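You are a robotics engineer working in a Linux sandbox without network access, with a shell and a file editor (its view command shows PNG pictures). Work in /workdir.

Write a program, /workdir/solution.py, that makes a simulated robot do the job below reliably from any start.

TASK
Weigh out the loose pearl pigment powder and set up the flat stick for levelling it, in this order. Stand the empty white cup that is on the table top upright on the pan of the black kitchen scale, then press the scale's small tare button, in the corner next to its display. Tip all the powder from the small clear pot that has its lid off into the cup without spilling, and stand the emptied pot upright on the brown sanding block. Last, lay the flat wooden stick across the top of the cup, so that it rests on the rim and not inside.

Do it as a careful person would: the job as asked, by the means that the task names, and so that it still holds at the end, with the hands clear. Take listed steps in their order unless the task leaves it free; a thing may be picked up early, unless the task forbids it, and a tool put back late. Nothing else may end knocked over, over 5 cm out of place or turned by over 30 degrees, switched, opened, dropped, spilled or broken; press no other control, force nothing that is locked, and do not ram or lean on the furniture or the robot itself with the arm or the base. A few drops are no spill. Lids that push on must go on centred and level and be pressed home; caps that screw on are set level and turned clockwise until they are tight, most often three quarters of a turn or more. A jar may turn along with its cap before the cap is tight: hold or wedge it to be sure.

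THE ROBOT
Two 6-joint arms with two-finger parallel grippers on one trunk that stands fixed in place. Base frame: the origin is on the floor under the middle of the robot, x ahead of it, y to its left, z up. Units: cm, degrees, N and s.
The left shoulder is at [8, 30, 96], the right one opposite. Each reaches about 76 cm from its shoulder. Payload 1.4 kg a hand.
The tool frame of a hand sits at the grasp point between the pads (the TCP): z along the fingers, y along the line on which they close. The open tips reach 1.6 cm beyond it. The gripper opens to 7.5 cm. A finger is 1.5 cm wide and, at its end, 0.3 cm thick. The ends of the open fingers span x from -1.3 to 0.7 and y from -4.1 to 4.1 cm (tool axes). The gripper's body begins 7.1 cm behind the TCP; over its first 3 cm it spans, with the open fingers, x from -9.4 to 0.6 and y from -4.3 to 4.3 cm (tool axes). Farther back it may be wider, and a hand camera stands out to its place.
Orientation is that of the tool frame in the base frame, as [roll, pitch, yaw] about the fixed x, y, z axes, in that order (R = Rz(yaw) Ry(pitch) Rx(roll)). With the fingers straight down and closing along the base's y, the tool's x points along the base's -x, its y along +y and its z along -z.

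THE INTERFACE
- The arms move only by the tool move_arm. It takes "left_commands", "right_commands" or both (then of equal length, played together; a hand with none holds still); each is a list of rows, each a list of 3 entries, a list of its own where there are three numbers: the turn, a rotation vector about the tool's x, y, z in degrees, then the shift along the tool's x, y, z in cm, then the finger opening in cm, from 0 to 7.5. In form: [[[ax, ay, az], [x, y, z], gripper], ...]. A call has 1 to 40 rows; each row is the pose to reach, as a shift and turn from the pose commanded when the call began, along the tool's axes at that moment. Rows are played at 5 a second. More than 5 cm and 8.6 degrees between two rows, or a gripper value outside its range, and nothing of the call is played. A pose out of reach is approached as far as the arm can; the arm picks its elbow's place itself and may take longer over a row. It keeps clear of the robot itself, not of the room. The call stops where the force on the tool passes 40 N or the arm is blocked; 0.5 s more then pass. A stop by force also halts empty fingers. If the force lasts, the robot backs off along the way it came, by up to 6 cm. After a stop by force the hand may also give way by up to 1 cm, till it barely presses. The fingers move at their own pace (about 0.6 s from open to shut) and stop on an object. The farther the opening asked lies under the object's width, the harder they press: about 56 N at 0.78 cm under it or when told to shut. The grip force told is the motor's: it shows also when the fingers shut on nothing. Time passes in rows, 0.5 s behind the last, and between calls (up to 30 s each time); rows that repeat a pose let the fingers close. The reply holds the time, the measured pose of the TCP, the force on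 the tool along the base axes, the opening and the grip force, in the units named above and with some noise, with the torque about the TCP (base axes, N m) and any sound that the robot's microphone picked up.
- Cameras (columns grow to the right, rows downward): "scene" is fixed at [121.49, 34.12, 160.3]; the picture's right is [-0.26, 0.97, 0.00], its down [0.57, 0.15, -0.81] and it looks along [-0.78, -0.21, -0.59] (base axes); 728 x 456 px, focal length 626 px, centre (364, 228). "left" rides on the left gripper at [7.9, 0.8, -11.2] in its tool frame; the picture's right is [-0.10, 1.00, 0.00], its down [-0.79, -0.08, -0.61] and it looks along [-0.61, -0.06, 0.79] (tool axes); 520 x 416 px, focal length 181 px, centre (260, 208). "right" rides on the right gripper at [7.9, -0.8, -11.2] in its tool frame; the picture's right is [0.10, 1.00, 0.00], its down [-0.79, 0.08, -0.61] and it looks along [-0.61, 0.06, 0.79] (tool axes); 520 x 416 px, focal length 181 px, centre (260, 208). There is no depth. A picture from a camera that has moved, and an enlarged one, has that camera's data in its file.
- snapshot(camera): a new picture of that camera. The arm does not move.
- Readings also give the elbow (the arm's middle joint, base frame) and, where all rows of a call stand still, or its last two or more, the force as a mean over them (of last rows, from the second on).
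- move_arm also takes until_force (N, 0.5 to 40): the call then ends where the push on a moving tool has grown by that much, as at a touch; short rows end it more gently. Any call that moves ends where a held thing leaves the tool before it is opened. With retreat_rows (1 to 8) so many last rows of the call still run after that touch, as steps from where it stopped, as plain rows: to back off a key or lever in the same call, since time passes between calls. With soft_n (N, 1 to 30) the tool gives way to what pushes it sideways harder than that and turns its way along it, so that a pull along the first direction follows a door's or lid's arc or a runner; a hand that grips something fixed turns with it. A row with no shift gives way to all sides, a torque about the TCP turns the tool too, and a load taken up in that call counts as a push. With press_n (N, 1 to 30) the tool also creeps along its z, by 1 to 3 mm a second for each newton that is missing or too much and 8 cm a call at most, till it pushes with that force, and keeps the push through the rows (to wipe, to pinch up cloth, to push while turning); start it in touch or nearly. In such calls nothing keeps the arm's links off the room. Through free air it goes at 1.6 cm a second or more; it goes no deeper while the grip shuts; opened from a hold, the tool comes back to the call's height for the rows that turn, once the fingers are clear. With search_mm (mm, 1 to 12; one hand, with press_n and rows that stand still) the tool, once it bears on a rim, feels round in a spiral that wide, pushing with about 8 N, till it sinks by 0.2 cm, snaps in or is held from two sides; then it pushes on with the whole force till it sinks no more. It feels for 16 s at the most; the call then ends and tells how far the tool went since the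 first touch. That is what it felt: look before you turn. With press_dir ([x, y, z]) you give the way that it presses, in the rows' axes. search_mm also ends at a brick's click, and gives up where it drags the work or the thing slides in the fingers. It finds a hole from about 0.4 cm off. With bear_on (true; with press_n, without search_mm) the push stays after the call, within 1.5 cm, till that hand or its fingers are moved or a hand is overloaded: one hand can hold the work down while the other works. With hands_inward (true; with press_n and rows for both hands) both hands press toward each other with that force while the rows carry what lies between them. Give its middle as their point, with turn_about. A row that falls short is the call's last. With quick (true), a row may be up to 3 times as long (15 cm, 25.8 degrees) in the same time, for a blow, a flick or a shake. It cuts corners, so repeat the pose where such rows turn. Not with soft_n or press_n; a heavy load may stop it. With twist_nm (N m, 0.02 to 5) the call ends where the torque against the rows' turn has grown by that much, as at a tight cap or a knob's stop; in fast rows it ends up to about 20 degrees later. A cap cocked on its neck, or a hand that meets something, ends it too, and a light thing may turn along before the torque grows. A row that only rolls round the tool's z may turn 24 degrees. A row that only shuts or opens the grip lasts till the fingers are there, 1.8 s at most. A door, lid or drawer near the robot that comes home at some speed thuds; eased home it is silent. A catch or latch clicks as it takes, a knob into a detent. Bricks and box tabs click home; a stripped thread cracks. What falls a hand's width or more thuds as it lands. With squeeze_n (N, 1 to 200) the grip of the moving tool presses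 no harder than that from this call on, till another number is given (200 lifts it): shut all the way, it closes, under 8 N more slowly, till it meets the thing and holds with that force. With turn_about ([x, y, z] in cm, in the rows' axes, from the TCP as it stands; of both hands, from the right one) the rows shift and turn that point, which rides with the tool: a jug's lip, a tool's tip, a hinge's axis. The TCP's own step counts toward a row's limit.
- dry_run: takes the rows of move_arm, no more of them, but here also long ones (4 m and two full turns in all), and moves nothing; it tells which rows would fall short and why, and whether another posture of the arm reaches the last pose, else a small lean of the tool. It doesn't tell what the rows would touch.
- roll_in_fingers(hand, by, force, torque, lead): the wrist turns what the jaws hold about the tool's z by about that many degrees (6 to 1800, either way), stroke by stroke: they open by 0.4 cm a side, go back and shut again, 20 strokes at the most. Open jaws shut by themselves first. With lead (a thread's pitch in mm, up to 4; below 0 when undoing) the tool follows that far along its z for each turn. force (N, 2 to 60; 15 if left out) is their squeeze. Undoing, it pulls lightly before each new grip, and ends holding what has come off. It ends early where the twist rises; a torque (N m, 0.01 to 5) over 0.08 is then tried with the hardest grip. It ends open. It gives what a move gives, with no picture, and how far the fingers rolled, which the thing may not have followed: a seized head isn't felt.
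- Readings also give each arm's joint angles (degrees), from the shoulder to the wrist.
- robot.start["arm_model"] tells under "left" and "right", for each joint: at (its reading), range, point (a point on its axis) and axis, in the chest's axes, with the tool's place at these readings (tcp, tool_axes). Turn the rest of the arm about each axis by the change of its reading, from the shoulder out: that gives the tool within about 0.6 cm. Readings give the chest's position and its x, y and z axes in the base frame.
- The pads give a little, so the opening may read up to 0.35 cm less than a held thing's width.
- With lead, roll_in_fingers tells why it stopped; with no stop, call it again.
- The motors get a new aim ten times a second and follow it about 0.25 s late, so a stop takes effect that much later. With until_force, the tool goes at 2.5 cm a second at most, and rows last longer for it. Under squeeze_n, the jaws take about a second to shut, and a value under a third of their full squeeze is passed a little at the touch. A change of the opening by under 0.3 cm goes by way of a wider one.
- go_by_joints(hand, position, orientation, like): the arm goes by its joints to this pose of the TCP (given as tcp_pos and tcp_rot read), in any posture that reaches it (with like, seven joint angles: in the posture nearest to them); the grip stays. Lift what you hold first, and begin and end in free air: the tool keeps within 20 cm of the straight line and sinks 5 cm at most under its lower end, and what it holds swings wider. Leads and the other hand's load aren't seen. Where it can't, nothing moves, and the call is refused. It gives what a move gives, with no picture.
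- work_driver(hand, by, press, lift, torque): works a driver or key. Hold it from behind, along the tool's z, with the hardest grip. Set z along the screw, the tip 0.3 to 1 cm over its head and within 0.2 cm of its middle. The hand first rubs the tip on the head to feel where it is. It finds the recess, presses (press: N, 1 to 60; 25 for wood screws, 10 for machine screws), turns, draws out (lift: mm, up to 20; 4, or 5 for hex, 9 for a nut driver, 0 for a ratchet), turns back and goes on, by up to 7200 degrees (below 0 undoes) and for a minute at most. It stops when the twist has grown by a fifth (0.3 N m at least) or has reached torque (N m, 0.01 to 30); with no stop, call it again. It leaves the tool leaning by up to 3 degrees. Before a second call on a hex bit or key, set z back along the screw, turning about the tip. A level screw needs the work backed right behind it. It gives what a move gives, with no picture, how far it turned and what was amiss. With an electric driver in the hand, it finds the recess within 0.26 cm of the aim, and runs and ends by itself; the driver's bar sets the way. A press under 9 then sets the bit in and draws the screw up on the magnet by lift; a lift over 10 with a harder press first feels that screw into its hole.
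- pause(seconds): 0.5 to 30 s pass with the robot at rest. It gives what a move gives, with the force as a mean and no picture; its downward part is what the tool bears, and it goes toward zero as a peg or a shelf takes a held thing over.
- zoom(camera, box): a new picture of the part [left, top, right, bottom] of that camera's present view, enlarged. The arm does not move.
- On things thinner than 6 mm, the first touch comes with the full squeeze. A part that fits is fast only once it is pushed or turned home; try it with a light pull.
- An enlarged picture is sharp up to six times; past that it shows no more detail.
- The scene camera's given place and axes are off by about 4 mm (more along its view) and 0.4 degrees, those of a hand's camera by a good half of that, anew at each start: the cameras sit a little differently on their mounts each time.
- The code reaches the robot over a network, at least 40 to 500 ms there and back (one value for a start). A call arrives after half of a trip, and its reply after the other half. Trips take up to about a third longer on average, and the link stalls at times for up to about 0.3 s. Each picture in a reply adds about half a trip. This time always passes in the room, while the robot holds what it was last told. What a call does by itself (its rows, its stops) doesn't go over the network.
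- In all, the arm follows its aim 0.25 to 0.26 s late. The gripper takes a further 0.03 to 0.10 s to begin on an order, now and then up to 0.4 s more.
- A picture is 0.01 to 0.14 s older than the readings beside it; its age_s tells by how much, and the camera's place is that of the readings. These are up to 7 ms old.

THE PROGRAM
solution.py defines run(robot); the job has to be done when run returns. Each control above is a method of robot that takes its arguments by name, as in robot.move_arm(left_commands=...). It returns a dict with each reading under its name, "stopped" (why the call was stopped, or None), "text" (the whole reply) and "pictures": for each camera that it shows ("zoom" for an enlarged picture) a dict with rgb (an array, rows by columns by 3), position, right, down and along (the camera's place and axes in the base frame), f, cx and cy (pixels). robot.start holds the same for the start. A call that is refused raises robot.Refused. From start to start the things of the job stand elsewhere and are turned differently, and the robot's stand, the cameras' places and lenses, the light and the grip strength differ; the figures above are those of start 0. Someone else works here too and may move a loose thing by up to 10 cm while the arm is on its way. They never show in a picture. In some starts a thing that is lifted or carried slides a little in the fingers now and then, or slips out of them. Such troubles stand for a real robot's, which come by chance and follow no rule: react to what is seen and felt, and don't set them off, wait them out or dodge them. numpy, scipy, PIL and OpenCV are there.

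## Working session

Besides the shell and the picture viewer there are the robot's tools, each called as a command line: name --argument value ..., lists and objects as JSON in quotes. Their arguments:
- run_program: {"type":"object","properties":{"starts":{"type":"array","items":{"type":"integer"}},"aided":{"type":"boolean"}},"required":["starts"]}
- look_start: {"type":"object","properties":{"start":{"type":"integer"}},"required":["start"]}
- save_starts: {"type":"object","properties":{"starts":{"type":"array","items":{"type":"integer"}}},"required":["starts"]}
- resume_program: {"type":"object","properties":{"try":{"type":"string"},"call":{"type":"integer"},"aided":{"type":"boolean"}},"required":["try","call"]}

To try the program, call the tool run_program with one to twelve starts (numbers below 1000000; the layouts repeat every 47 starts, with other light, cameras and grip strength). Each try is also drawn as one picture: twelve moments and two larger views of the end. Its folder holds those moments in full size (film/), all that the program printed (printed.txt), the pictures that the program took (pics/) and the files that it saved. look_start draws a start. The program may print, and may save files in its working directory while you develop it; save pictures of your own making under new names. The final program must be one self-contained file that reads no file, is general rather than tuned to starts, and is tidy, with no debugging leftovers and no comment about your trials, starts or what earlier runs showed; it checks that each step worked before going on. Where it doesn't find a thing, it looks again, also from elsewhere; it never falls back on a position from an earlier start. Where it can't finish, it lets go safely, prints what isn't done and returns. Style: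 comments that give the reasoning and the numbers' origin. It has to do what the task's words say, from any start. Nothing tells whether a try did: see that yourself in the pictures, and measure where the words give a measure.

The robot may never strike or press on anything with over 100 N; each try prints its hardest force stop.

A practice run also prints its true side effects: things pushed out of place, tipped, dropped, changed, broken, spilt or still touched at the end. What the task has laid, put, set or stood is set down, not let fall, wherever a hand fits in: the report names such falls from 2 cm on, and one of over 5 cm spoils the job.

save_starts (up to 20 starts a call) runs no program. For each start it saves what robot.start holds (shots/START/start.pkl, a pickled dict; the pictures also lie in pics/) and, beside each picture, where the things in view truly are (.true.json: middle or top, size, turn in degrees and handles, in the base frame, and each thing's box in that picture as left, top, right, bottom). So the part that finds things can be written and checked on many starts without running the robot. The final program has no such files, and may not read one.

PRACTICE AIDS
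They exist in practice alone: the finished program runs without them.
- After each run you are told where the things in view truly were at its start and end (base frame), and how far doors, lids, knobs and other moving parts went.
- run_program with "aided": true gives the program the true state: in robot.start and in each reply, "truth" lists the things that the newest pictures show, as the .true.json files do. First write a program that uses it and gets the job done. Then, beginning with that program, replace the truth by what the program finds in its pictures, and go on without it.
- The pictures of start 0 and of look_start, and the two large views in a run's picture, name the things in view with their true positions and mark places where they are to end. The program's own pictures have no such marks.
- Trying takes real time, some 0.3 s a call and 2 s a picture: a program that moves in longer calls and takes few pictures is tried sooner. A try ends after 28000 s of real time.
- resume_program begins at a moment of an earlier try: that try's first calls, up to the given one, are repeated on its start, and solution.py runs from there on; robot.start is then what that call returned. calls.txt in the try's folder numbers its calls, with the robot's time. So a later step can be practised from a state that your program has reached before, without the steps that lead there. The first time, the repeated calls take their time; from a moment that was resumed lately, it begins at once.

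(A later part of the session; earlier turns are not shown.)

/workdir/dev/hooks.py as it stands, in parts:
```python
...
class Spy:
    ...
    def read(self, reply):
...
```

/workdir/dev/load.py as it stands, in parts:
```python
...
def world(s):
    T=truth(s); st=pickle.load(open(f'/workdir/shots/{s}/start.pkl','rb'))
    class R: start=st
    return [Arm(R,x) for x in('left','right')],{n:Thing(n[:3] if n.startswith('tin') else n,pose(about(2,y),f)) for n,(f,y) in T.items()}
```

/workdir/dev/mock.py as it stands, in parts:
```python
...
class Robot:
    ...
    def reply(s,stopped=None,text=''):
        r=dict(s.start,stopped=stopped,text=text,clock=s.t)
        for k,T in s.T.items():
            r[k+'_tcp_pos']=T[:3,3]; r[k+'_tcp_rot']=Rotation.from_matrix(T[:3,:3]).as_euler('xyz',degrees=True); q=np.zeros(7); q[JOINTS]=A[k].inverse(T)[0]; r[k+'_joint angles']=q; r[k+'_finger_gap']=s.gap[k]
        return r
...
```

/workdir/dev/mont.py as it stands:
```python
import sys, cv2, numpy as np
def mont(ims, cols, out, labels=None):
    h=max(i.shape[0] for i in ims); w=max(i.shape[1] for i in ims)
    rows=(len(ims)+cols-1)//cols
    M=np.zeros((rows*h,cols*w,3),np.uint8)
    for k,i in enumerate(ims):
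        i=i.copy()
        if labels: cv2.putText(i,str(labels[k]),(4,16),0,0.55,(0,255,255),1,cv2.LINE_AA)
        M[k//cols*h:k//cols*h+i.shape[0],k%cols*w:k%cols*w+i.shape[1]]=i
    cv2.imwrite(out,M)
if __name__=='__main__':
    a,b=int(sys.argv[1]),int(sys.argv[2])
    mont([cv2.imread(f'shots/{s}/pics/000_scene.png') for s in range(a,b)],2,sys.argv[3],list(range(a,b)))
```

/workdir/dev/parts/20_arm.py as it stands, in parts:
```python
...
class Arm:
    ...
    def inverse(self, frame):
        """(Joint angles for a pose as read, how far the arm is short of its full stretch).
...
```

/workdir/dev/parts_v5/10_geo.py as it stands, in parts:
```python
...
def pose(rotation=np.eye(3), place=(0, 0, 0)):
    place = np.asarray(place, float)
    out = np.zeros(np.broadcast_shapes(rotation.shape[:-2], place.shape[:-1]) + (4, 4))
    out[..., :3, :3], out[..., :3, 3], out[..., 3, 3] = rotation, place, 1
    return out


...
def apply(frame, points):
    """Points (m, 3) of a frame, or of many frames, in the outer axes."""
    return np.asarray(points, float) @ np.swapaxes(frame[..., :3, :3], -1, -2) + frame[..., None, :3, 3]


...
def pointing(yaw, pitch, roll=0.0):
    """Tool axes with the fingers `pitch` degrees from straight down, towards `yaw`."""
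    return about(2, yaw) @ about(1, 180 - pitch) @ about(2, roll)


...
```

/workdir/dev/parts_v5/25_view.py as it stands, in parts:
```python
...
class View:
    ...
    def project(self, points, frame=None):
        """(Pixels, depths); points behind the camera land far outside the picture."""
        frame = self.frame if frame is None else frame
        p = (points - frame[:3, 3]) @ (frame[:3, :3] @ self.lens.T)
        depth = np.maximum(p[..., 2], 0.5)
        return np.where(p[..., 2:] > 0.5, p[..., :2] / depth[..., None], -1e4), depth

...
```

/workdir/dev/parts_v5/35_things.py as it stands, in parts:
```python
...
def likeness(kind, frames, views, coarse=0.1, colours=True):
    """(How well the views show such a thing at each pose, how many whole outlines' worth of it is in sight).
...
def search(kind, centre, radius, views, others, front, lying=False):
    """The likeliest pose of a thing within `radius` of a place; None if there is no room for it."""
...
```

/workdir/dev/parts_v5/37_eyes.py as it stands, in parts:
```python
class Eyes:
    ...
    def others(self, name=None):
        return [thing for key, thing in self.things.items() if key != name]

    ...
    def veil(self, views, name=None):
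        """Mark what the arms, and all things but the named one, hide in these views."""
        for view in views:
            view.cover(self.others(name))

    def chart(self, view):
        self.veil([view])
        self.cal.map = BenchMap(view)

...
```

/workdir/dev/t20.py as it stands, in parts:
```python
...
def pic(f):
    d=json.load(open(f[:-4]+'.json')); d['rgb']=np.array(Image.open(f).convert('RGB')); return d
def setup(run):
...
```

```bash
cd /workdir; for s in 48 74; do echo == $s; grep -v "TRUTH\|settle" runs/029_start$s/log.txt | head -120 | cut -c1-240; done; cat dev/t20.py
```

```text
== 48
seek tin 1 [(array([48.53, 12.22, 90.  ]), 0.41, np.False_)]
     #1 call 6 t=8 err 
seek tin 2 [(array([ 55.19, -29.13,  90.  ]), 0.41, np.False_)]
     #2 call 6 t=8 err 
seek cup [(array([72.88,  1.43, 90.  ]), 0.43, np.False_)]
     #3 call 6 t=8 err [ 0.18 -0.37  0.05]
seek scale [(array([ 51.44, -12.46,  90.  ]), 0.25, np.False_)]
     #4 call 6 t=8 err [ 0.44 -0.26  0.  ]
seek stick [(array([ 48.44,  12.33, 101.8 ]), 0.48, np.False_)]
     #5 call 6 t=8 err [ 0.44 -0.47  0.  ]
seek block [(array([78.95, 32.49, 90.  ]), 0.33, np.False_)]
     #6 call 6 t=8 err [27.75 74.89  0.  ]
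seek lid [(array([39.51, 27.37, 90.  ]), 0.06, np.False_)]
     #7 call 6 t=8 err 
seek pot [(array([ 56.43, -28.53, 101.8 ]), 0.46, np.False_)]
     #8 call 6 t=8 err [0.23 0.07 0.  ]
route left [ 0.   10.78] [21.59 10.79]
route left [ 0.   10.04] [10.7  10.54]
route left [0.   9.42] [10.62  9.84]
no match left
route left [0.   9.66] [ 9.6  11.93]
cal [26, 15, 15] [1.11 1.15 1.38]
route left [0.   7.92] [10.4  12.08]
cal [26, 15, 15, 14] [1.17 1.36 1.54 0.71]
route left [ 0.   10.03] [12.27 10.34]
cal [26, 15, 15, 14, 56] [2.23 1.17 1.45 1.22 1.34]
route left [0.   7.41] [10.58  7.44]
cal [26, 15, 15, 14, 56, 27] [1.58 1.32 1.74 1.83 1.71 1.52]
route left [0.   6.31] [7.27 9.1 ]
cal [26, 15, 15, 14, 56, 27, 27] [1.57 1.41 1.92 1.78 1.78 1.58 1.05]
route left [0.   8.95] [8.9  9.11]
cal [26, 15, 15, 14, 56, 27, 27, 17] [1.58 1.45 2.31 1.68 1.9  1.51 0.99 1.55]
route left [0.   8.93] [ 8.92 21.05]
route right [ 0.   12.72] [21.24 13.16]
route right [0.  6.8] [13.21  6.8 ]
route right [0.   5.13] [6.84 5.13]
cal [26, 15, 15, 14, 56, 27, 27, 17, 21, 17, 18] [1.48 1.48 2.56 1.68 1.76 1.43 0.94 1.65 0.76 1.22 2.09]
route right [0.   4.78] [4.72 7.05]
cal [26, 15, 15, 14, 56, 27, 27, 17, 21, 17, 18, 21] [1.45 1.5  2.62 1.67 1.74 1.4  0.92 1.72 0.69 1.41 2.09 1.15]
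route right [0.   4.26] [ 6.43 10.76]
cal [26, 15, 15, 14, 56, 27, 27, 17, 21, 17, 18, 21, 20] [1.47 1.57 2.68 1.69 1.66 1.42 0.87 1.74 1.29 1.55 2.25 1.07 1.35]
route right [ 0.   11.44] [11.06 17.31]
cal [26, 15, 15, 14, 56, 27, 27, 17, 21, 17, 18, 21, 20, 21] [1.52 1.61 2.7  1.71 1.6  1.47 0.86 1.69 1.12 1.6  2.65 1.29 0.91 1.84]
route right [ 0.  12.3] [17.34 12.3 ]
cal [26, 15, 15, 14, 56, 27, 27, 17, 21, 17, 18, 21, 20, 21, 31] [1.48 1.59 2.74 1.71 1.61 1.44 0.87 1.73 1.36 1.77 2.52 1.3  0.74 2.35 2.17]
route right [0.   5.86] [12.11  5.86]
cal [26, 15, 15, 14, 56, 27, 27, 17, 21, 17, 18, 21, 20, 21, 31, 22] [1.5  1.57 2.68 1.7  1.61 1.46 0.88 1.68 1.52 1.98 2.51 1.42 1.19 2.42 1.86 2.85]
route right [0.   5.51] [5.85 5.51]
cal [26, 15, 15, 14, 56, 27, 27, 17, 21, 17, 18, 21, 20, 21, 31, 22, 23] [1.53 1.59 2.66 1.71 1.6  1.48 0.88 1.65 1.6  1.96 2.5  1.58 1.16 2.56 1.82 2.75 0.87]
route right [0.   4.57] [ 5.08 21.09]
seek tin 1 [(array([47.77, 12.66, 90.  ]), 0.49, np.False_)]
     #9 call 45 t=152 err 
seek tin 2 [(array([ 54.58, -29.2 ,  90.  ]), 0.44, np.False_)]
     #10 call 45 t=152 err 
seek cup [(array([72.61,  1.52, 90.  ]), 0.43, np.False_)]
     #11 call 45 t=152 err [-0.09 -0.28  0.05]
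seek scale [(array([ 50.61, -12.34,  90.  ]), 0.34, np.False_)]
     #12 call 45 t=152 err [-0.39 -0.14  0.  ]
seek stick [(array([ 47.59,  12.65, 101.8 ]), 0.47, np.False_)]
     #13 call 45 t=152 err [-0.41 -0.15  0.  ]
seek block [(array([78.61, 32.97, 90.  ]), 0.35, np.False_)]
     #14 call 45 t=152 err [27.41 75.37  0.  ]
seek pot [(array([ 55.93, -28.68, 101.8 ]), 0.51, np.False_)]
     #15 call 45 t=152 err [-0.27 -0.08  0.  ]
plan 28.097713540337196 left of 4
route left [0.   3.86] [20.95  3.86]
no match left
far cup [72.41  1.77 90.  ] 0.38 near 0.38
look cup [72.41  1.77 90.  ] 0.38 outline 0.38 rise 0.0
     #16 call 50 t=169 True err [-0.29 -0.03  0.05]
far cup [72.38  1.75 90.  ] 0.32 near 0.32
look cup [72.36  1.76 90.  ] 0.32 outline 0.32 rise 0.21999999999999997
     #17 call 55 t=176 True err [-0.34 -0.04  0.05]
gap 0.0
far cup [73.3   0.13 90.  ] 0.38 near 0.2
look cup [73.3   0.13 90.  ] 0.38 outline 0.38 rise 0.0
     #18 call 60 t=189 True err [-0.2  -0.07  0.05]
plan 32.54236349437812 left of 4
route left [0.   3.72] [3.09 3.72]
cal [26, 15, 15, 14, 56, 27, 27, 17, 21, 17, 18, 21, 20, 21, 31, 22, 23, 11] [1.6  1.64 3.65 1.52 1.73 1.58 1.27 1.35 2.06 1.66 1.98 2.38 1.55 1.3  2.44 1.88 2.74 0.8 ]
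far cup [73.29  0.26 90.  ] 0.33 near 0.33
look cup [73.29  0.26 90.  ] 0.33 outline 0.33 rise 0.21999999999999997
     #19 call 63 t=197 True err [-0.21  0.06  0.05]
far cup [73.29  0.25 90.  ] 0.35 near 0.35
look cup [73.29  0.25 90.  ] 0.35 outline 0.35 rise 0.0
     #20 call 69 t=206 True err [-0.21  0.05  0.05]
gap 0.62
in hand cup [73.32  0.03 91.75] [ 0.36 -0.16 -0.14] [-0.81  1.25 -0.  ] 0.33
     #21 call 73 t=215 err [-0.43  0.3  -0.21] expected err [-0.72  0.66 -0.06]
left behind False
release False 0
no match left
far scale [ 50.47 -12.27  90.  ] 0.29 near 0.29
look scale [ 50.48 -12.27  90.  ] 0.29 outline 0.41 rise -0.44000000000000006
     #22 call 77 t=228 True err [-0.52 -0.07  0.  ]
in hand cup [ 51.87 -12.12  92.71] [-0.11 -0.2   0.35] [-0.85 -2.31 -0.01] 0.36
     #23 call 77 t=228 err [-0.85  0.35 -0.24] expected err [-0.54  0.26 -0.59]
release False 0
far cup [ 52.91 -12.77  91.8 ] 0.39 near 0.39
look cup [ 52.9  -12.76  91.8 ] 0.39 outline 0.41 rise 0.44000000000000006
     #24 call 84 t=241 True err [-0.4  -0.06  0.05]
plan 1.0 right of 2
route left [0.  3.7] [ 4.14 21.06]
route right [0.   3.67] [20.89  4.3 ]
cal [26, 15, 15, 14, 56, 27, 27, 17, 21, 17, 18, 21, 20, 21, 31, 22, 23, 11, 18] [1.62 1.66 3.62 1.52 1.75 1.6  1.26 1.34 2.08 1.64 1.83 2.45 1.66 1.07 2.45 2.04 2.89 0.61 1.15]
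far scale [ 50.48 -12.28  90.  ] 0.44 near 0.44
look scale [ 50.48 -12.28  90.  ] 0.44 outline 0.5 rise 0.0
     #25 call 90 t=273 True err [-0.52 -0.08  0.  ]
far cup [ 52.9  -12.73  91.8 ] 0.47 near 0.47
look cup [ 52.9  -12.73  91.8 ] 0.47 outline 0.51 rise 0.0
     #26 call 90 t=273 True err [-0.4  -0.03  0.05]
   heard: click
pressed [-0.03 -0.1   0.01] True
plan -91.13256644756811 right of 3
route right [0.01 0.86] [0.77 3.43]
no match right
far pot [ 55.83 -28.67 101.8 ] 0.19 near 0.19
look pot [ 55.83 -28.67 101.8 ] 0.19 outline 0.37 rise 0.0
     #27 call 99 t=301 True err [-0.37 -0.07  0.  ]
far pot [ 55.8  -28.66 101.8 ] 0.32 near 0.32
== 74
seek tin 1 [(array([ 53.91, -23.26,  90.  ]), 0.42, np.False_)]
     #1 call 6 t=7 err 
seek tin 2 [(array([47.26, 19.16, 90.  ]), 0.39, np.False_)]
     #2 call 6 t=7 err 
seek cup [(array([72.9 ,  7.75, 90.  ]), 0.42, np.False_)]
     #3 call 6 t=7 err [-0.4  -0.45  0.05]
seek scale [(array([50.16, -5.96, 90.  ]), 0.41, np.False_)]
     #4 call 6 t=7 err [-0.84 -0.56  0.  ]
seek stick [(array([ 47.19,  19.02, 101.8 ]), 0.47, np.False_)]
     #5 call 6 t=7 err [-0.81 -0.58  0.  ]
seek block [(array([78.96, 16.05, 90.  ]), 0.43, np.False_)]
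     #6 call 6 t=7 err [28.86 63.15  0.  ]
seek lid [(array([ 41.16, -23.12,  90.  ]), 0.42, np.False_)]
     #7 call 6 t=7 err [-0.84 -0.72  0.05]
seek pot [(array([ 52.36, -23.89, 101.8 ]), 0.32, np.False_)]
     #8 call 6 t=7 err [-0.84 -0.79  0.  ]
route left [ 0.   10.03] [20.9  10.38]
route left [0.   8.92] [10.28 11.01]
route left [ 0.   11.06] [11.2  11.64]
cal [24, 27, 31] [1.29 1.14 0.47]
route left [0.   9.89] [11.91  9.89]
cal [24, 27, 31, 22] [1.18 1.14 0.57 1.15]
route left [0.   9.83] [ 9.54 11.77]
cal [24, 27, 31, 22, 17] [1.5  1.64 0.74 1.11 1.4 ]
route left [0.   9.05] [11.98  9.08]
cal [24, 27, 31, 22, 17, 31] [2.1  1.83 1.07 0.89 1.4  1.67]
route left [0.   7.21] [9.33 7.24]
cal [24, 27, 31, 22, 17, 31, 25] [1.87 1.93 1.08 0.85 1.31 2.21 1.61]
route left [0.   6.97] [ 7.38 11.68]
cal [24, 27, 31, 22, 17, 31, 25, 23] [1.86 1.73 1.26 1.08 1.81 2.42 1.33 1.52]
route left [ 0.   11.15] [11.61 11.15]
cal [24, 27, 31, 22, 17, 31, 25, 23, 18] [1.76 1.75 1.5  1.01 1.92 2.58 1.37 1.57 1.37]
route left [0.   9.48] [10.85 21.37]
route right [0.   9.63] [21.37 10.38]
route right [0.   4.45] [10.61  4.45]
route right [0.   4.62] [4.48 6.39]
cal [24, 27, 31, 22, 17, 31, 25, 23, 18, 29, 35, 31] [1.87 1.71 1.31 1.05 1.88 2.39 1.44 1.54 1.5  0.91 1.19 1.14]
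route right [0.   4.28] [4.13 9.36]
cal [24, 27, 31, 22, 17, 31, 25, 23, 18, 29, 35, 31, 18] [1.83 1.64 1.41 0.97 2.01 2.55 1.44 1.48 1.4  0.76 0.91 3.   2.41]
route right [0.  3.7] [9.15 8.73]
cal [24, 27, 31, 22, 17, 31, 25, 23, 18, 29, 35, 31, 18, 38] [1.9  1.63 1.32 1.03 1.95 2.43 1.49 1.48 1.48 2.01 1.39 3.38 1.95 1.98]
route right [0.   9.61] [ 9.25 15.84]
cal [24, 27, 31, 22, 17, 31, 25, 23, 18, 29, 35, 31, 18, 38, 19] [1.95 1.68 1.28 1.08 1.86 2.34 1.49 1.51 1.54 1.85 1.27 3.72 1.74 1.91 1.21]
route right [ 0.   11.82] [15.51 11.82]
cal [24, 27, 31, 22, 17, 31, 25, 23, 18, 29, 35, 31, 18, 38, 19, 26] [1.94 1.64 1.3  1.04 1.92 2.4  1.5  1.47 1.51 2.18 1.06 3.64 1.95 1.88 1.42 2.12]
route right [0.   7.17] [11.9   7.17]
cal [24, 27, 31, 22, 17, 31, 25, 23, 18, 29, 35, 31, 18, 38, 19, 26, 17] [1.96 1.64 1.31 1.06 1.9  2.39 1.5  1.47 1.52 2.26 1.23 3.54 1.92 1.64 1.54 2.34 1.88]
route right [0.   6.34] [6.84 6.34]
cal [24, 27, 31, 22, 17, 31, 25, 23, 18, 29, 35, 31, 18, 38, 19, 26, 17, 21] [1.97 1.61 1.34 1.04 1.93 2.43 1.5  1.44 1.5  2.27 1.23 3.6  1.84 1.56 1.67 2.48 1.72 1.44]
route right [0.   4.63] [ 6.28 19.39]
seek tin 1 [(array([ 53.8 , -22.72,  90.  ]), 0.45, np.False_)]
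     #9 call 45 t=130 err 
seek tin 2 [(array([47.26, 19.64, 90.  ]), 0.43, np.False_)]
     #10 call 45 t=130 err 
seek cup [(array([72.8 ,  8.12, 90.  ]), 0.44, np.False_)]
     #11 call 45 t=130 err [-0.5  -0.08  0.05]
seek scale [(array([50.09, -5.43, 90.  ]), 0.41, np.False_)]
     #12 call 45 t=130 err [-0.91 -0.03  0.  ]
seek stick [(array([ 47.23,  19.64, 101.8 ]), 0.47, np.False_)]
     #13 call 45 t=130 err [-0.77  0.04  0.  ]
seek block [(array([78.91, 16.39, 90.  ]), 0.43, np.False_)]
     #14 call 45 t=130 err [28.81 63.49  0.  ]
seek lid [(array([ 41.04, -22.5 ,  90.  ]), 0.42, np.False_)]
     #15 call 45 t=130 err [-0.96 -0.1   0.05]
seek pot [(array([ 52.27, -23.32, 101.8 ]), 0.33, np.False_)]
     #16 call 45 t=130 err [-0.93 -0.22  0.  ]
plan 26.053790413162716 left of 7
route left [0.   3.72] [20.87  3.72]
no match left
far cup [72.82  8.12 90.  ] 0.49 near 0.49
look cup [72.82  8.12 90.  ] 0.49 outline 0.49 rise 0.44000000000000006
     #17 call 50 t=145 True err [-0.48 -0.08  0.05]
far cup [72.79  8.15 90.  ] 0.44 near 0.44
look cup [72.81  8.16 90.  ] 0.44 outline 0.44 rise -0.22000000000000003
     #18 call 54 t=149 True err [-0.49 -0.04  0.05]
gap 0.73
in hand cup [72.91  7.71 90.85] [ 0.5  -0.38 -0.24] [-0.91  0.76 -0.02] 0.4
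     #19 call 58 t=155 err [-0.74  0.12 -0.1 ] expected err [-1.16  0.6   0.15]
left behind False
release False 0
no match left
far scale [50.65 -5.43 90.  ] 0.42 near 0.41
look scale [50.06 -5.43 90.  ] 0.41 outline 0.43 rise -0.22000000000000003
     #20 call 62 t=166 True err [-0.94 -0.03  0.  ]
in hand cup [52.21 -5.88 95.43] [ 0.78 -0.31  0.38] [-1.88 -4.41 -0.45] 0.41
     #21 call 62 t=166 err [-0.62 -0.04  0.07] expected err [-0.96  0.25 -0.28]
release False 0
far cup [51.57 -5.57 91.8 ] 0.43 near 0.43
look cup [51.63 -5.55 91.8 ] 0.43 outline 0.44 rise -0.22000000000000003
     #22 call 69 t=176 True err [-0.57 -0.05  0.05]
plan 1.0227745804748012 right of 2
route left [0.   4.08] [ 3.24 21.24]
route right [0.   3.62] [19.1   3.62]
no match right
far scale [50.08 -5.44 90.  ] 0.41 near 0.41
look scale [50.08 -5.44 90.  ] 0.41 outline 0.43 rise 0.0
     #23 call 75 t=203 True err [-0.92 -0.04  0.  ]
far cup [51.35 -5.55 91.8 ] 0.48 near 0.49
look cup [51.36 -5.55 91.8 ] 0.49 outline 0.52 rise 0.0
     #24 call 75 t=203 True err [-0.84 -0.05  0.05]
   heard: click
pressed [ 0.1  -0.01 -0.18] True
plan -90.71985329263744 right of 5
route right [ 0.  -0.1] [-0.34  3.43]
no match right
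far pot [ 52.19 -23.37 101.8 ] 0.32 near 0.32
look pot [ 52.2  -23.37 101.8 ] 0.32 outline 0.42 rise -0.22000000000000003
     #25 call 85 t=222 True err [-1.   -0.27  0.  ]
far pot [ 52.31 -23.25 101.8 ] 0.37 near 0.37
look pot [ 52.31 -23.25 101.8 ] 0.37 outline 0.43 rise 0.21999999999999997
     #26 call 90 t=228 True err [-0.89 -0.15  0.  ]
gap 5.17
in hand pot [ 52.27 -23.23 103.62] [-0.01 -0.06 -0.01] [1.18 0.7  0.01] 0.3
     #27 call 94 t=234 err [-0.88 -0.06  0.12] expected err [-0.93  0.03  0.13]
left behind False
no match right
far cup [51.73 -5.55 91.8 ] 0.37 near 0.37
look cup [51.71 -5.56 91.8 ] 0.37 outline 0.37 rise 0.21999999999999997
     #28 call 97 t=238 True err [-0.89  0.04  0.05]
in hand pot [ 51.62  -8.65 105.48] [0.11 0.09 0.11] [ 0.51 -1.72 -0.01] 0.2
# offline replay of the calibration: python3 dev/t20.py RUN...
exec(open('/workdir/dev/load.py').read())
from PIL import Image
import os
def pic(f):
    d=json.load(open(f[:-4]+'.json')); d['rgb']=np.array(Image.open(f).convert('RGB')); return d
def setup(run):
    s=int(run.split('start')[1]); arms,W=world(s); st=arms[0].reply
    seats={}
    for a in arms:
        p=st['pictures'][a.side]; given=pose(Rotation.from_matrix(np.transpose([p[k] for k in('right','down','along')])).as_matrix(),p['position'])
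        seats[a.side]=np.linalg.inv(a.forward(a.q))@given
    def setq(a,q):
        f=a.forward(q); a.reply=dict(a.reply); a.reply[a.side+'_tcp_pos']=f[:3,3]; a.reply[a.side+'_tcp_rot']=Rotation.from_matrix(f[:3,:3]).as_euler('xyz',degrees=True)
        J=np.zeros(7); J[JOINTS]=q; a.reply[a.side+'_joint angles']=J
    def park(a): setq(a,np.array([75.0*a.out*a.axes[0,2],-25,95,70,90,0]))
    files=sorted(glob.glob(f'/workdir/runs/{run}/pics/*.png')); files=[f for f in files if '/000_' not in f]
    P=[pic(f) for f in files[:4]]
    class R:
        start=st
        def snapshot(self,camera): return {'pictures':{camera:self.p}}
    r=R(); eyes=Eyes(r,arms); eyes.things.update({k.replace('L',' 1').replace('R',' 2'):t for k,t in W.items()})
    for a in arms: park(a)
    whole=eyes.scene_view(mosaic(P))
    def load(f):
        p=pic(f); a=arms['right' in f.split('/')[-1]]
        for b in arms: park(b)
        given=pose(Rotation.from_matrix(np.transpose([p[k] for k in('right','down','along')])).as_matrix(),p['position'])
        setq(a,a.inverse(given@np.linalg.inv(seats[a.side]))[0]); r.p=p; return a
    return arms,W,eyes,whole,[f for f in files[4:] if 'zoom' not in f],load,[f for f in files[4:]]
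def true_scene(whole,W,eyes):
    """scene correction that puts the things where they truly are"""
    rows=[]
    for n,t in W.items():
        if n in('lid',): continue
        eyes.veil([whole],n.replace('L',' 1').replace('R',' 2'))
        f=search(t.kind,t.foot,4,[whole],[o for k,o in W.items() if k!=n],30)
        if f and f.score>.2: rows.append((t.at(t.size[2]*.6*UP),whole.project(f.at(t.size[2]*.6*UP))[0]))
    X,p=map(np.array,zip(*rows))
    fit=least_squares(lambda x:np.r_[(whole.project(X,whole.given@nudge(x))[0]-p).ravel()/.6,x/Calibration.SCENE],np.zeros(6))
    return fit.x
if __name__=='__main__':
  for run in sys.argv[1:]:
    arms,W,eyes,whole,files,load,allf=setup(run)
    ts=true_scene(whole,W,eyes); eyes.chart(whole)
    nz=next(i for i,f in enumerate(allf) if 'zoom' in f)-1
    for f in files[:nz]: eyes.hand_view(load(f))
    c=eyes.cal; print(run,'cam',whole.eye,'n',len(c.records)); print(' scene true',ts,' est',c.x[:6]*c.spread[:6])
    for k in(0,1): x=c.x[6+18*k:24+18*k]; print('  off',x[:6],'sag',x[6:12],'mount',x[12:])
    G=np.array([[40,30,90],[40,-30,90],[75,10,90],[55,0,90.]]); pix=whole.project(G,whole.given@nudge(ts))[0]; whole.frame=whole.given@c.scene
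    print('  world err',(whole.on_bench(pix)-G)[:,:2].tolist().__class__(np.round((whole.on_bench(pix)-G)[:,:2],1).tolist()))
    pickle.dump((ts,c.map.source,[{**{k:v for k,v in r.items() if k not in('arm','view')},'side':r['arm'].side,'lens':r['view'].lens} for r in c.records]),open(f'/tmp/cal_{run}.pkl','wb'))
```

```bash
cd /workdir; cat > dev/t31.py <<'EOF'
exec(open('/workdir/dev/t20.py').read().split("if __name__")[0])
ims=[]
for run in sys.argv[1:]:
    arms,W,eyes,whole,files,load,allf=setup(run)
    ims.append(cv2.resize(np.ascontiguousarray(whole.rgb[...,::-1]),None,fx=.75,fy=.75,interpolation=cv2.INTER_AREA))
cv2.imwrite('/workdir/dev/m0.png',np.vstack(ims))
EOF
python3 dev/t31.py 029_start48 029_start74 029_start84
```

```text
(no output)
```

View /workdir/dev/m0.png

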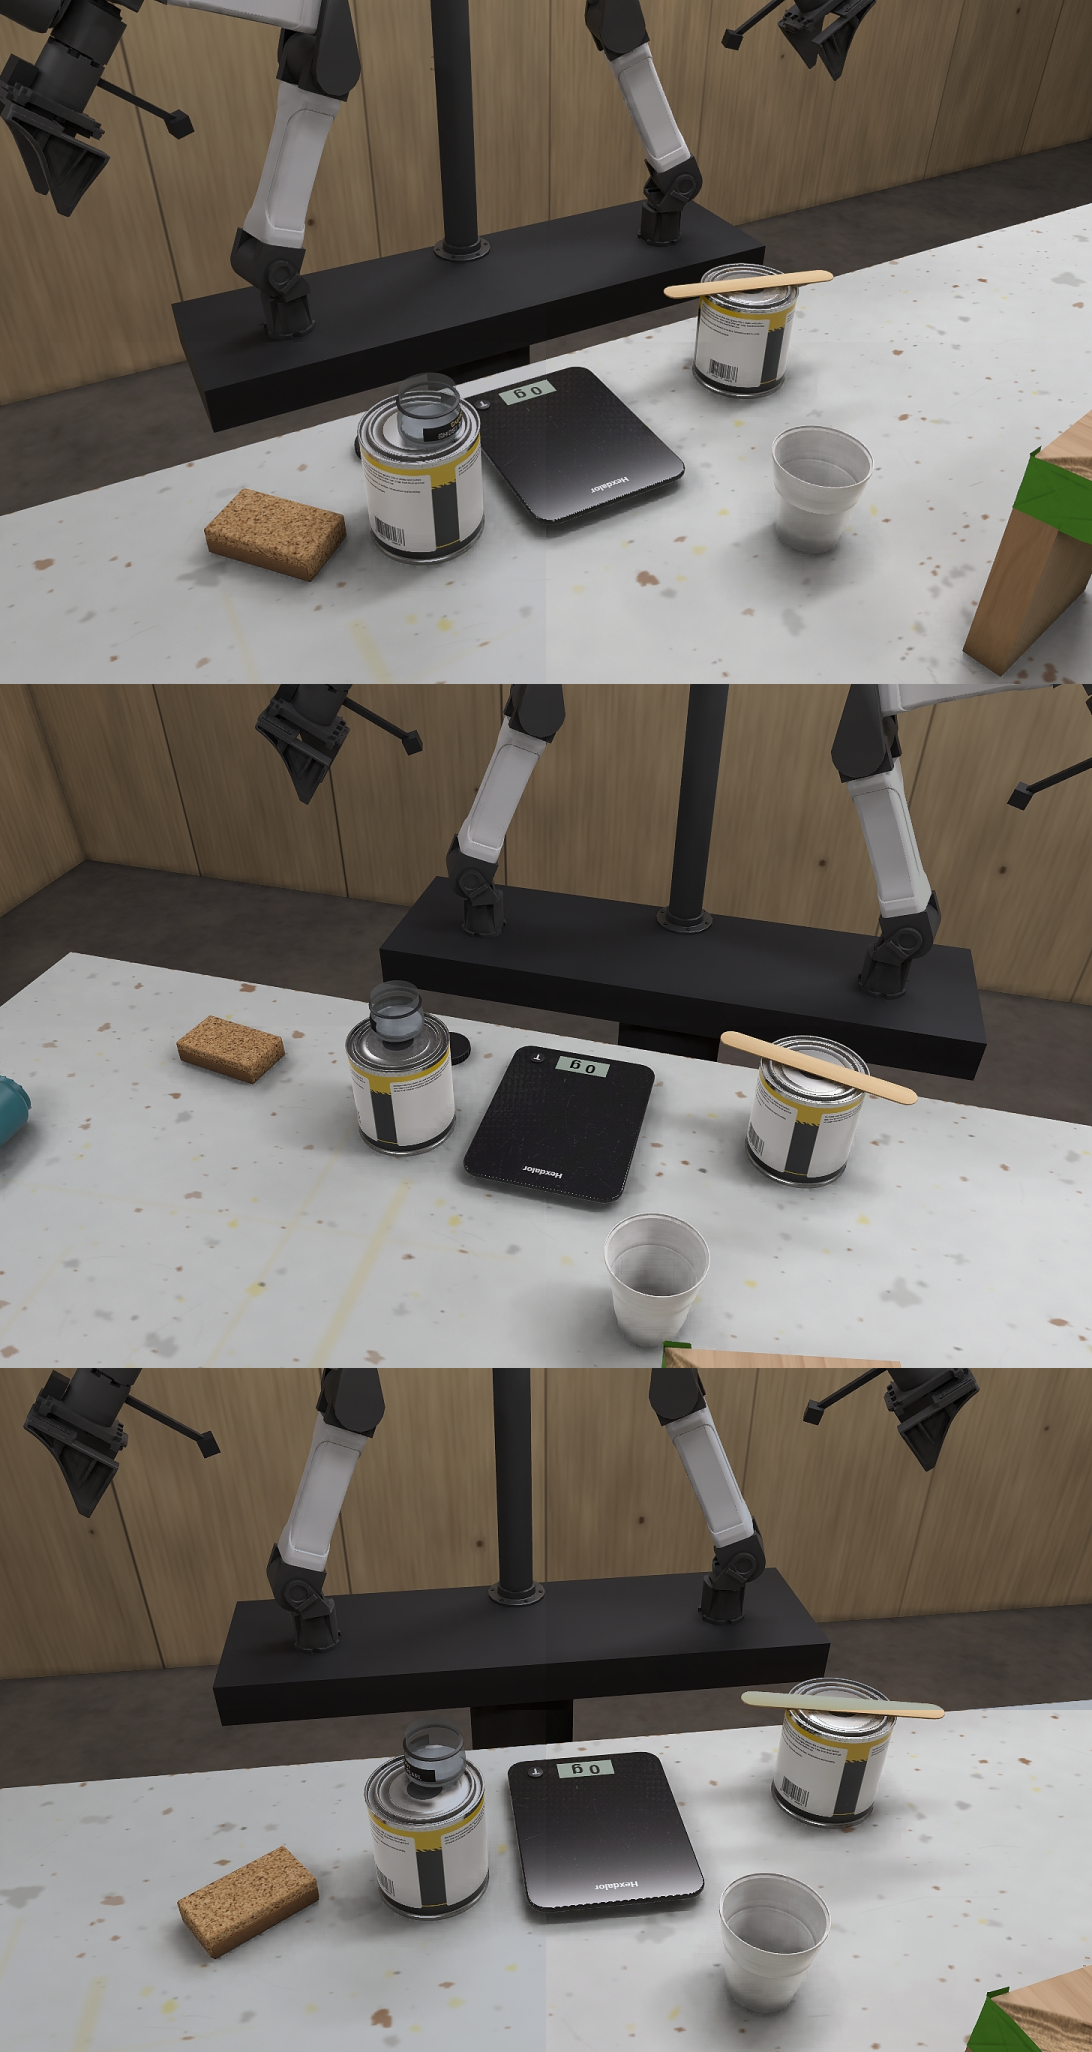

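```bash
cd /workdir; cat > dev/t32.py <<'EOF'
exec(open('/workdir/dev/t20.py').read().split("if __name__")[0])
for run in sys.argv[1:]:
    arms,W,eyes,whole,files,load,allf=setup(run)
    fs=sorted(glob.glob(f'/workdir/runs/{run}/pics/*.png')); fs=[f for f in fs if '/000_' not in f]
    P=[pic(f) for f in fs[:4]]
    print(run,[ (p['rgb'][...,0]>=250).mean().round(3) for p in P],[p['rgb'].mean().round(0) for p in P])
    raw=np.vstack([np.hstack([P[0]['rgb'],P[1]['rgb']]),np.hstack([P[2]['rgb'],P[3]['rgb']])])
    eyes.chart(whole)
    for n in('stick','block'):
        eyes.veil([whole],n)
        t=search(n,W[n].foot,4,[whole],eyes.others(n),30)
        if t is None: print(n,None); continue
        px=whole.project(apply(t.frame,[(x,0,t.size[2]) for x in np.linspace(-.8,.8,5)*t.size[0]]))[0].astype(int)
        print(n,t.foot,t.score,likeness(n,t.frame[None],[whole],colours=False),raw[px[:,1],px[:,0]].tolist())
        s=arms[0].reply['pictures']['scene']['rgb']; print('   start',s[px[:,1]//2,px[:,0]//2].tolist())
    eyes.veil([whole],'block'); t=search('block',(55,0),75,[whole],eyes.others('block'),30); print('global',t.foot,t.score,likeness('block',t.frame[None],[whole],colours=False))
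cv2.imwrite('/workdir/dev/m0.png',cv2.resize(raw[...,::-1],None,fx=.7,fy=.7,interpolation=cv2.INTER_AREA))
EOF
python3 dev/t32.py 029_start48 029_start74 029_start84; grep -v "route\|cal " runs/029_start84/log.txt | head -50 | cut -c1-200
```

```text
029_start48 [np.float64(0.0), np.float64(0.002), np.float64(0.026), np.float64(0.0)] [np.float64(102.0), np.float64(98.0), np.float64(159.0), np.float64(162.0)]
stick [ 48.41  12.34 101.8 ] 0.48352106513941584 (array([0.58]), array([0.97])) [[230, 200, 153], [233, 205, 157], [235, 206, 157], [239, 212, 164], [243, 217, 171]]
   start [[234, 202, 155], [228, 198, 151], [237, 207, 157], [241, 215, 167], [247, 220, 170]]
block [ 51.69 -42.26  90.  ] 0.31188769713432685 (array([0.31]), array([1.])) [[208, 166, 116], [232, 187, 131], [207, 160, 104], [220, 176, 123], [221, 178, 127]]
   start [[143, 108, 70], [166, 127, 86], [128, 90, 48], [168, 133, 92], [151, 116, 77]]
global [78.95 32.49 90.  ] 0.3283947791647606 (array([0.39]), array([0.49]))
029_start74 [np.float64(0.001), np.float64(0.008), np.float64(0.001), np.float64(0.004)] [np.float64(93.0), np.float64(110.0), np.float64(176.0), np.float64(159.0)]
stick [ 47.23  19.14 101.8 ] 0.47052742510306034 (array([0.53]), array([1.])) [[221, 188, 153], [225, 193, 156], [226, 194, 157], [230, 198, 163], [233, 203, 166]]
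   start [[234, 201, 163], [241, 209, 170], [244, 212, 173], [243, 211, 174], [244, 213, 175]]
block [ 49.43 -47.95  90.  ] 0.363175766237265 (array([0.41]), array([1.])) [[169, 130, 92], [177, 136, 98], [187, 145, 107], [158, 115, 76], [140, 102, 70]]
   start [[169, 128, 88], [172, 133, 96], [188, 149, 112], [165, 124, 88], [139, 100, 68]]
global [78.96 16.05 90.  ] 0.4282433371366688 (array([0.43]), array([0.39]))
029_start84 [np.float64(0.0), np.float64(0.013), np.float64(0.008), np.float64(0.002)] [np.float64(94.0), np.float64(104.0), np.float64(177.0), np.float64(157.0)]
stick [ 51.78  26.97 101.8 ] -0.029846369573052534 (array([0.53]), array([0.98])) [[250, 243, 203], [250, 246, 207], [249, 247, 206], [249, 246, 213], [248, 249, 217]]
   start [[239, 208, 158], [241, 212, 162], [241, 213, 163], [243, 215, 166], [244, 217, 168]]
block [ 61.21 -32.14  90.  ] 0.35565760069673846 (array([0.36]), array([1.])) [[163, 114, 67], [196, 141, 83], [212, 160, 103], [206, 155, 97], [223, 174, 119]]
   start [[142, 101, 60], [157, 110, 62], [225, 179, 129], [182, 137, 88], [188, 143, 92]]
global [83.1  36.97 90.  ] 0.37795208623677523 (array([0.38]), array([0.44]))
seek tin 1 [(array([51.86, 27.  , 90.  ]), 0.41, np.False_)]
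     #1 call 6 t=7 err 
seek tin 2 [(array([ 58.67, -15.19,  90.  ]), 0.39, np.False_)]
     #2 call 6 t=7 err 
seek cup [(array([75.9 , 12.16, 90.  ]), 0.61, np.False_)]
     #3 call 6 t=7 err [-0.7  -0.44  0.05]
seek scale [(array([54.9 ,  1.87, 90.  ]), 0.35, np.False_)]
     #4 call 6 t=7 err [-1.1  -0.33  0.  ]
seek stick [(array([78.72, 41.31, 90.  ]), 0.13, np.False_)]
     #5 call 6 t=7 err 
seek block [(array([83.1 , 36.97, 90.  ]), 0.38, np.False_)]
     #6 call 6 t=7 err [21.2  68.77  0.  ]
seek lid [(array([ 59.08, -57.06,  90.  ]), 0.06, np.False_)]
     #7 call 6 t=7 err 
seek pot [(array([ 56.99, -14.08, 101.8 ]), 0.45, np.False_)]
     #8 call 6 t=7 err [-0.91 -0.38  0.  ]
seek tin 1 [(array([52.63, 27.15, 90.  ]), 0.4, np.False_)]
     #9 call 46 t=133 err 
seek tin 2 [(array([ 59.01, -14.78,  90.  ]), 0.42, np.False_)]
     #10 call 46 t=133 err 
seek cup [(array([76.31, 12.45, 90.  ]), 0.61, np.False_)]
     #11 call 46 t=133 err [-0.29 -0.15  0.05]
seek scale [(array([55.35,  2.23, 90.  ]), 0.32, np.False_)]
     #12 call 46 t=133 err [-0.65  0.03  0.  ]
seek block [(array([83.38, 38.15, 90.  ]), 0.31, np.False_)]
     #13 call 46 t=133 err [21.48 69.95  0.  ]
seek pot [(array([ 57.4 , -13.66, 101.8 ]), 0.44, np.False_)]
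     #14 call 46 t=133 err [-0.5   0.04  0.  ]
seek stick [(array([ 52.45,  27.33, 101.8 ]), 0.07, np.False_)]
     #15 call 50 t=133 err 
seek stick [(array([85.57, 45.15, 90.  ]), 0.11, np.False_)]
     #16 call 64 t=186 err 
Traceback (most recent call last):
  File "solution.py", line 1756, in run
    step()
    ~~~~^^
  File "solution.py", line 1417, in prepare
    self.find(name)
    ~~~~~~~~~^^^^^^
  File "solution.py", line 1435, in find
    raise Trouble("the %s is nowhere to be seen" % name)
<run_path>.Trouble: the stick is nowhere to be seen

END cpu 24.089705048 MB 615
```

View /workdir/dev/m0.png

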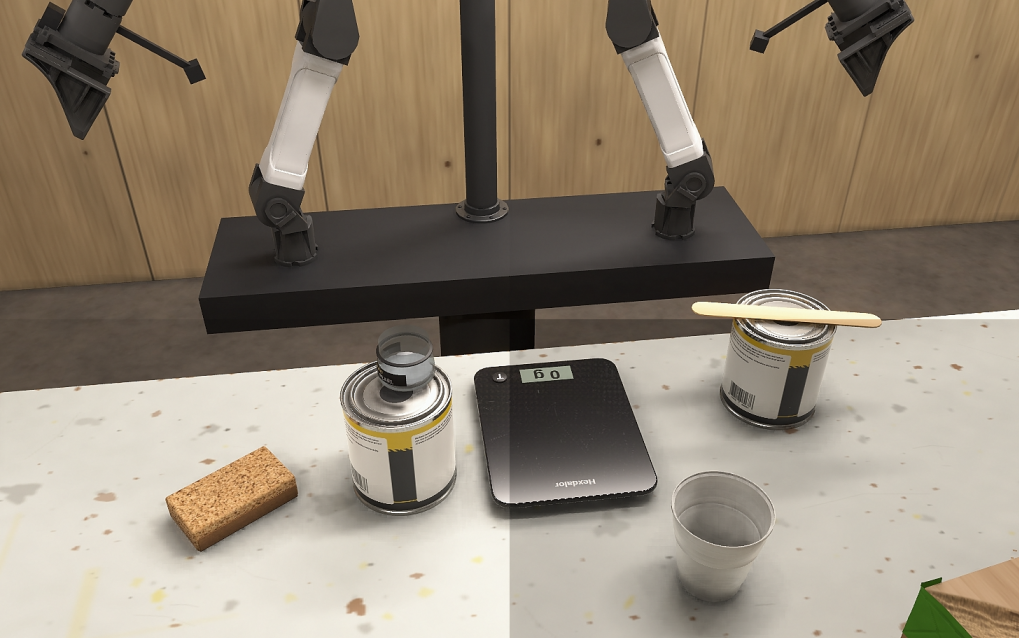

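```bash
cd /workdir; cat > dev/t33.py <<'EOF'
exec(open('/workdir/dev/load.py').read())
arms,W=world(89); a=arms[0]
print(a.base,a.wrist,a.points, np.linalg.inv(a.tool)@np.r_[a.wrist,1])
for p in range(30,91,5):
    d=np.arange(50,85,.05); ax=pointing(0.,float(p))
    fr=pose(ax,np.c_[a.base[0]+d,0*d+a.base[1],0*d+98.3]-ax@(0.7,0,1.6))
    q,sp=a.inverse(fr); print(p,[round(d[sp>s].max(),1) for s in(0.1,.5,1)],[q[sp>s][-1].round(0) for s in (0.1,1)])
EOF
python3 dev/t33.py; for s in 89 70; do echo == $s; sed -n '/^plan/,$p' runs/029_start$s/log.txt | grep -v "^cal\|^far\|^route" | head -60 | cut -c1-200; done
```

```text
[ 6.03 30.   91.91] [  2.03  30.   154.3 ] [[  6.03  30.    91.91]
 [  8.03  30.    96.  ]
 [  8.03  30.   122.4 ]
 [  2.03  29.99 146.9 ]
 [ -1.92  30.   154.3 ]
 [  2.03  29.99 157.83]] [ -4.4   -0.   -16.62   1.  ]
30 [np.float64(54.2), np.float64(53.7), np.float64(53.1)] [array([ 0., 55., 21., 74., 90.,  0.]), array([ 0., 46., 37., 67., 90.,  0.])]
35 [np.float64(56.8), np.float64(56.4), np.float64(55.8)] [array([ 0., 55., 22., 68., 90.,  0.]), array([ 0., 48., 37., 61., 90.,  0.])]
40 [np.float64(59.5), np.float64(59.0), np.float64(58.4)] [array([ 0., 57., 21., 62., 90.,  0.]), array([ 0., 49., 37., 54., 90.,  0.])]
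45 [np.float64(62.0), np.float64(61.6), np.float64(61.0)] [array([ 0., 58., 22., 55., 90.,  0.]), array([ 0., 50., 37., 48., 90.,  0.])]
50 [np.float64(64.6), np.float64(64.1), np.float64(63.6)] [array([ 0., 60., 22., 48., 90.,  0.]), array([ 0., 52., 37., 41., 90.,  0.])]
55 [np.float64(67.0), np.float64(66.6), np.float64(66.0)] [array([ 0., 62., 22., 41., 90.,  0.]), array([ 0., 54., 36., 34., 90.,  0.])]
60 [np.float64(69.3), np.float64(68.8), np.float64(68.3)] [array([ 0., 64., 22., 34., 90.,  0.]), array([ 0., 56., 36., 27., 90.,  0.])]
65 [np.float64(71.4), np.float64(71.0), np.float64(70.4)] [array([ 0., 66., 22., 27., 90.,  0.]), array([ 0., 58., 37., 20., 90.,  0.])]
70 [np.float64(73.3), np.float64(72.9), np.float64(72.4)] [array([ 0., 68., 21., 20., 90.,  0.]), array([ 0., 61., 37., 13., 90.,  0.])]
75 [np.float64(75.0), np.float64(74.6), np.float64(74.1)] [array([ 0., 71., 21., 13., 90.,  0.]), array([ 0., 63., 37.,  5., 90.,  0.])]
80 [np.float64(76.5), np.float64(76.1), np.float64(75.5)] [array([ 0., 73., 21.,  6., 90.,  0.]), array([ 0., 65., 37., -2., 90.,  0.])]
85 [np.float64(77.7), np.float64(77.2), np.float64(76.7)] [array([ 0., 76., 21., -2., 90.,  0.]), array([  0.,  68.,  37., -10.,  90.,   0.])]
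90 [np.float64(78.6), np.float64(78.2), np.float64(77.7)] [array([ 0., 78., 21., -9., 90.,  0.]), array([  0.,  71.,  36., -17.,  90.,   0.])]
== 89
plan 33.46927002179075 left of 2
look cup [74.55  9.3  90.  ] 0.34 outline 0.34 rise 0.21999999999999997
     #17 call 51 t=146 True err [-0.05 -0.3   0.05]
  settled [-0.07  0.01 -0.17] 
look cup [74.55  9.28 90.  ] 0.4 outline 0.4 rise -0.22000000000000003
     #18 call 55 t=150 True err [-0.05 -0.32  0.05]
  settle [-0.07  0.03 -0.39] [-0.04  0.12 -0.07] [14.64 62.82 41.35  1.26 66.29 -6.06] [-2.4, 0.8, 1.2]
  settle [ 0.   -0.08 -0.51] [ 0.45  0.27 -0.15] [14.6 63.7 39.7  2.3 65.8 -6.1] [-10.7, 2.6, -0.9]
  settle [ 0.01 -0.08 -0.4 ] [ 0.04  0.26 -0.19] [14.7 63.5 39.9  2.2 66.3 -6. ] [7.5, -1.1, -0.6]
  settled [ 0.04  0.09 -0.46] 
    TRUTH cup [75.1  8.7 95. ] [89.6, 100.3] -34.0 6
gap 0.58
    TRUTH cup [74.9  8.8 95.5] [90.1, 100.8] -34.0 6
in hand cup [74.9   8.88 90.21] [ 0.62 -0.15 -0.4 ] [-0.78  1.2  -0.  ] 0.27
     #19 call 62 t=159 err [ 0.2   0.04 -0.54] expected err [-0.29  0.57 -0.14]
left behind False
HINDERED ()
release False 0
    TRUTH cup [74.4  9.  97.5] [92.2, 102.9] -34.0 7
in hand cup [75.19  8.35 92.88] [ 1.3  -0.19  0.64] [-0.33 -8.74 -0.92] 0.4
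     #20 call 65 t=164 err [ 0.27 -0.27 -0.03] expected err [-0.08  0.23 -0.61]
release True 0
    TRUTH cup [74.7  9.  97.2] [91.8, 102.6] -34.0 7
  settle [-0.06  0.05  0.84] [-0.06 -0.64  0.26] [14.2 60.4 40.9  3.4 66.  -6.2] [-10.5, 1.8, -1.3]
    TRUTH cup [74.8  9.  96.8] [91.4, 102.2] -34.0 7
  settle [ 0.02 -0.01  0.53] [-0.08 -0.44  0.25] [14.26 60.93 40.4   3.57 66.11 -6.27] [-1.1, 0.5, 0.4]
    TRUTH cup [74.7  9.  95.7] [90.4, 101.0] -34.0 6
  settle [-0.   -0.05 -0.54] [ 0.13  0.44 -0.12] [14.3 61.5 40.9  3.5 66.1 -6.3] [-5.6, 1.1, -0.4]
  settled [ 0.    0.02 -0.39] 
    TRUTH cup [74.7  9.  95.3] [90.0, 100.7] -34.0 7
  settled [-0.09  0.03  0.25] 
    TRUTH cup [75.3  8.6 94.7] [90.0, 99.5] -39.0 0
plan 33.98507526383095 left of 2
look cup [75.29  8.37 90.  ] 0.34 outline 0.34 rise 0.44000000000000006
     #21 call 75 t=177 True err [-0.01 -0.23  0.05]
    TRUTH cup [75.7  8.5 94.7] [89.9, 99.4] -38.0 0
  settled [ 0.03 -0.01 -0.  ] 
look cup [75.42  8.2  90.  ] 0.35 outline 0.35 rise 0.0
     #22 call 79 t=183 True err [-0.28 -0.3   0.05]
  settled [-0.1   0.15 -0.  ] 
    TRUTH cup [75.7  8.2 94.9] [89.8, 100.1] -34.0 5
gap 0.63
    TRUTH cup [75.4  8.1 94.9] [89.7, 100.1] -35.0 5
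in hand cup [76.18  7.   88.51] [ 1.9  -0.15  1.08] [ 0.22 -5.15 -0.48] 0.38
     #23 call 83 t=189 err [ 0.88 -1.03 -1.64] expected err [-0.21  0.07 -2.61]
left behind False
    TRUTH cup [73.9  8.7 94.8] [89.9, 99.8] -37.0 2
    TRUTH cup [73.8  8.7 94.7] [90.0, 99.5] -37.0 0
look cup [73.72  8.4  90.  ] 0.33 outline 0.33 rise -0.44000000000000006
     #24 call 88 t=197 True err [-0.08 -0.3   0.05]
plan 34.82597260567324 left of 1
look cup [73.97  8.39 90.  ] 0.37 outline 0.37 rise 0.21999999999999997
     #25 call 91 t=202 True err [ 0.17 -0.31  0.05]
  settle [ 0.04  0.03 -0.28] [-0.43  0.02  0.19] [13.1 64.7 37.8  4.  55.5 -8.9] [-5.6, 1.4, 1.1]
  settle [ 0.03 -0.21 -0.02] [ 0.44 -0.18 -0.11] [13.1 65.8 35.1  5.6 54.6 -8.6] [-11.7, 3.2, -1.1]
  settle [ 0.01  0.1  -0.22] [-0.04 -0.52  0.14] [12.9 64.5 38.5  3.  54.8 -8.6] [0.5, 1.6, -1.2]
  settled [ 0.   -0.05 -0.36] 
look cup [73.84  8.36 90.  ] 0.39 outline 0.39 rise 0.21999999999999997
     #26 call 98 t=209 True err [ 0.04 -0.34  0.05]
  settled [ 0.14 -0.03 -0.14] 
== 70
plan 34.41984645999649 left of 1
no match left
look cup [77.88 16.06 90.  ] 0.41 outline 0.41 rise 0.0
     #17 call 51 t=152 True err [ 0.88 -0.84  0.05]
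  settle [ 0.16 -0.15  0.48] [ 0.5 -0.6 -0.2] [  9.7  64.8  36.3   1.5 100.1   4.1] [3.5, -0.6, 1.7]
  settle [-0.08  0.08 -0.61] [-0.28  0.57  0.02] [  9.69  64.34  38.53   1.01 100.71   4.05] [-13.6, 1.3, -0.9]
  settle [ 0.01  0.06 -0.33] [-0.15  0.37 -0.01] [  9.67  64.68  37.42   1.56 100.59   4.05] [-11.8, 1.7, -2.9]
  settled [ 0.04 -0.17  0.23] 
look cup [77.95 16.15 90.  ] 0.36 outline 0.36 rise 0.0
     #18 call 58 t=159 True err [ 0.95 -0.75  0.05]
  settled [-0.03 -0.26  0.23] 
    TRUTH cup [78.4 16.6 94.8] [90.0, 99.7] -77.0 1
gap 0.18
    TRUTH cup [78.1 16.7 95.1] [90.2, 100.1] -77.0 2
in hand cup [78.57 16.01 89.97] [ 0.99 -0.07 -0.45] [0.57 2.64 0.  ] 0.38
     #19 call 62 t=166 err [ 0.81 -0.76 -0.4 ] expected err [-0.38 -0.64  0.09]
left behind False
    TRUTH cup [77.3 16.8 96. ] [91.0, 101.0] -77.0 4
    TRUTH cup [77.1 16.9 94.7] [90.0, 99.5] -79.0 0
look cup [77.96 16.13 90.  ] 0.43 outline 0.43 rise 0.0
     #20 call 67 t=175 True err [ 0.86 -0.77  0.05]
Traceback (most recent call last):
  File "solution.py", line 1756, in run
    step()
    ~~~~^^
  File "solution.py", line 1626, in place_cup
    self.bring("cup", "scale", PAN, lambda cup, scale: cup_on_pan(cup, scale, 2.0))
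    ~~~~~~~~~~^^^^^^^^^^^^^^^^^^^^^^^^^^^^^^^^^^^^^^^^^^^^^^^^^^^^^^^^^^^^^^^^^^^^^
  File "solution.py", line 1613, in bring
    self.attempt(step, "the %s does not stay on the %s" % (name, target))
    ~~~~~~~~~~~~^^^^^^^^^^^^^^^^^^^^^^^^^^^^^^^^^^^^^^^^^^^^^^^^^^^^^^^^^
  File "solution.py", line 1587, in attempt
    if step():
       ~~~~^^
  File "solution.py", line 1609, in step
    self.take(name, USES[name], then)
    ~~~~~~~~~^^^^^^^^^^^^^^^^^^^^^^^^
  File "solution.py", line 1461, in take
    arm, self.things[name], grip, way = plan_take(self.arms, self.things[name], uses, self.others(name), then)
                                        ~~~~~~~~~^^^^^^^^^^^^^^^^^^^^^^^^^^^^^^^^^^^^^^^^^^^^^^^^^^^^^^^^^^^^^
  File "solution.py", line 1221, in plan_take
    return cheapest(plans, "no arm can both take the %s and bring it where it is to go" % thing.kind)
  File "solution.py", line 1050, in cheapest
    raise Trouble(complaint)
<run_path>.Trouble: no arm can both take the cup and bring it where it is to go

END cpu 19.296260603 MB 372
```

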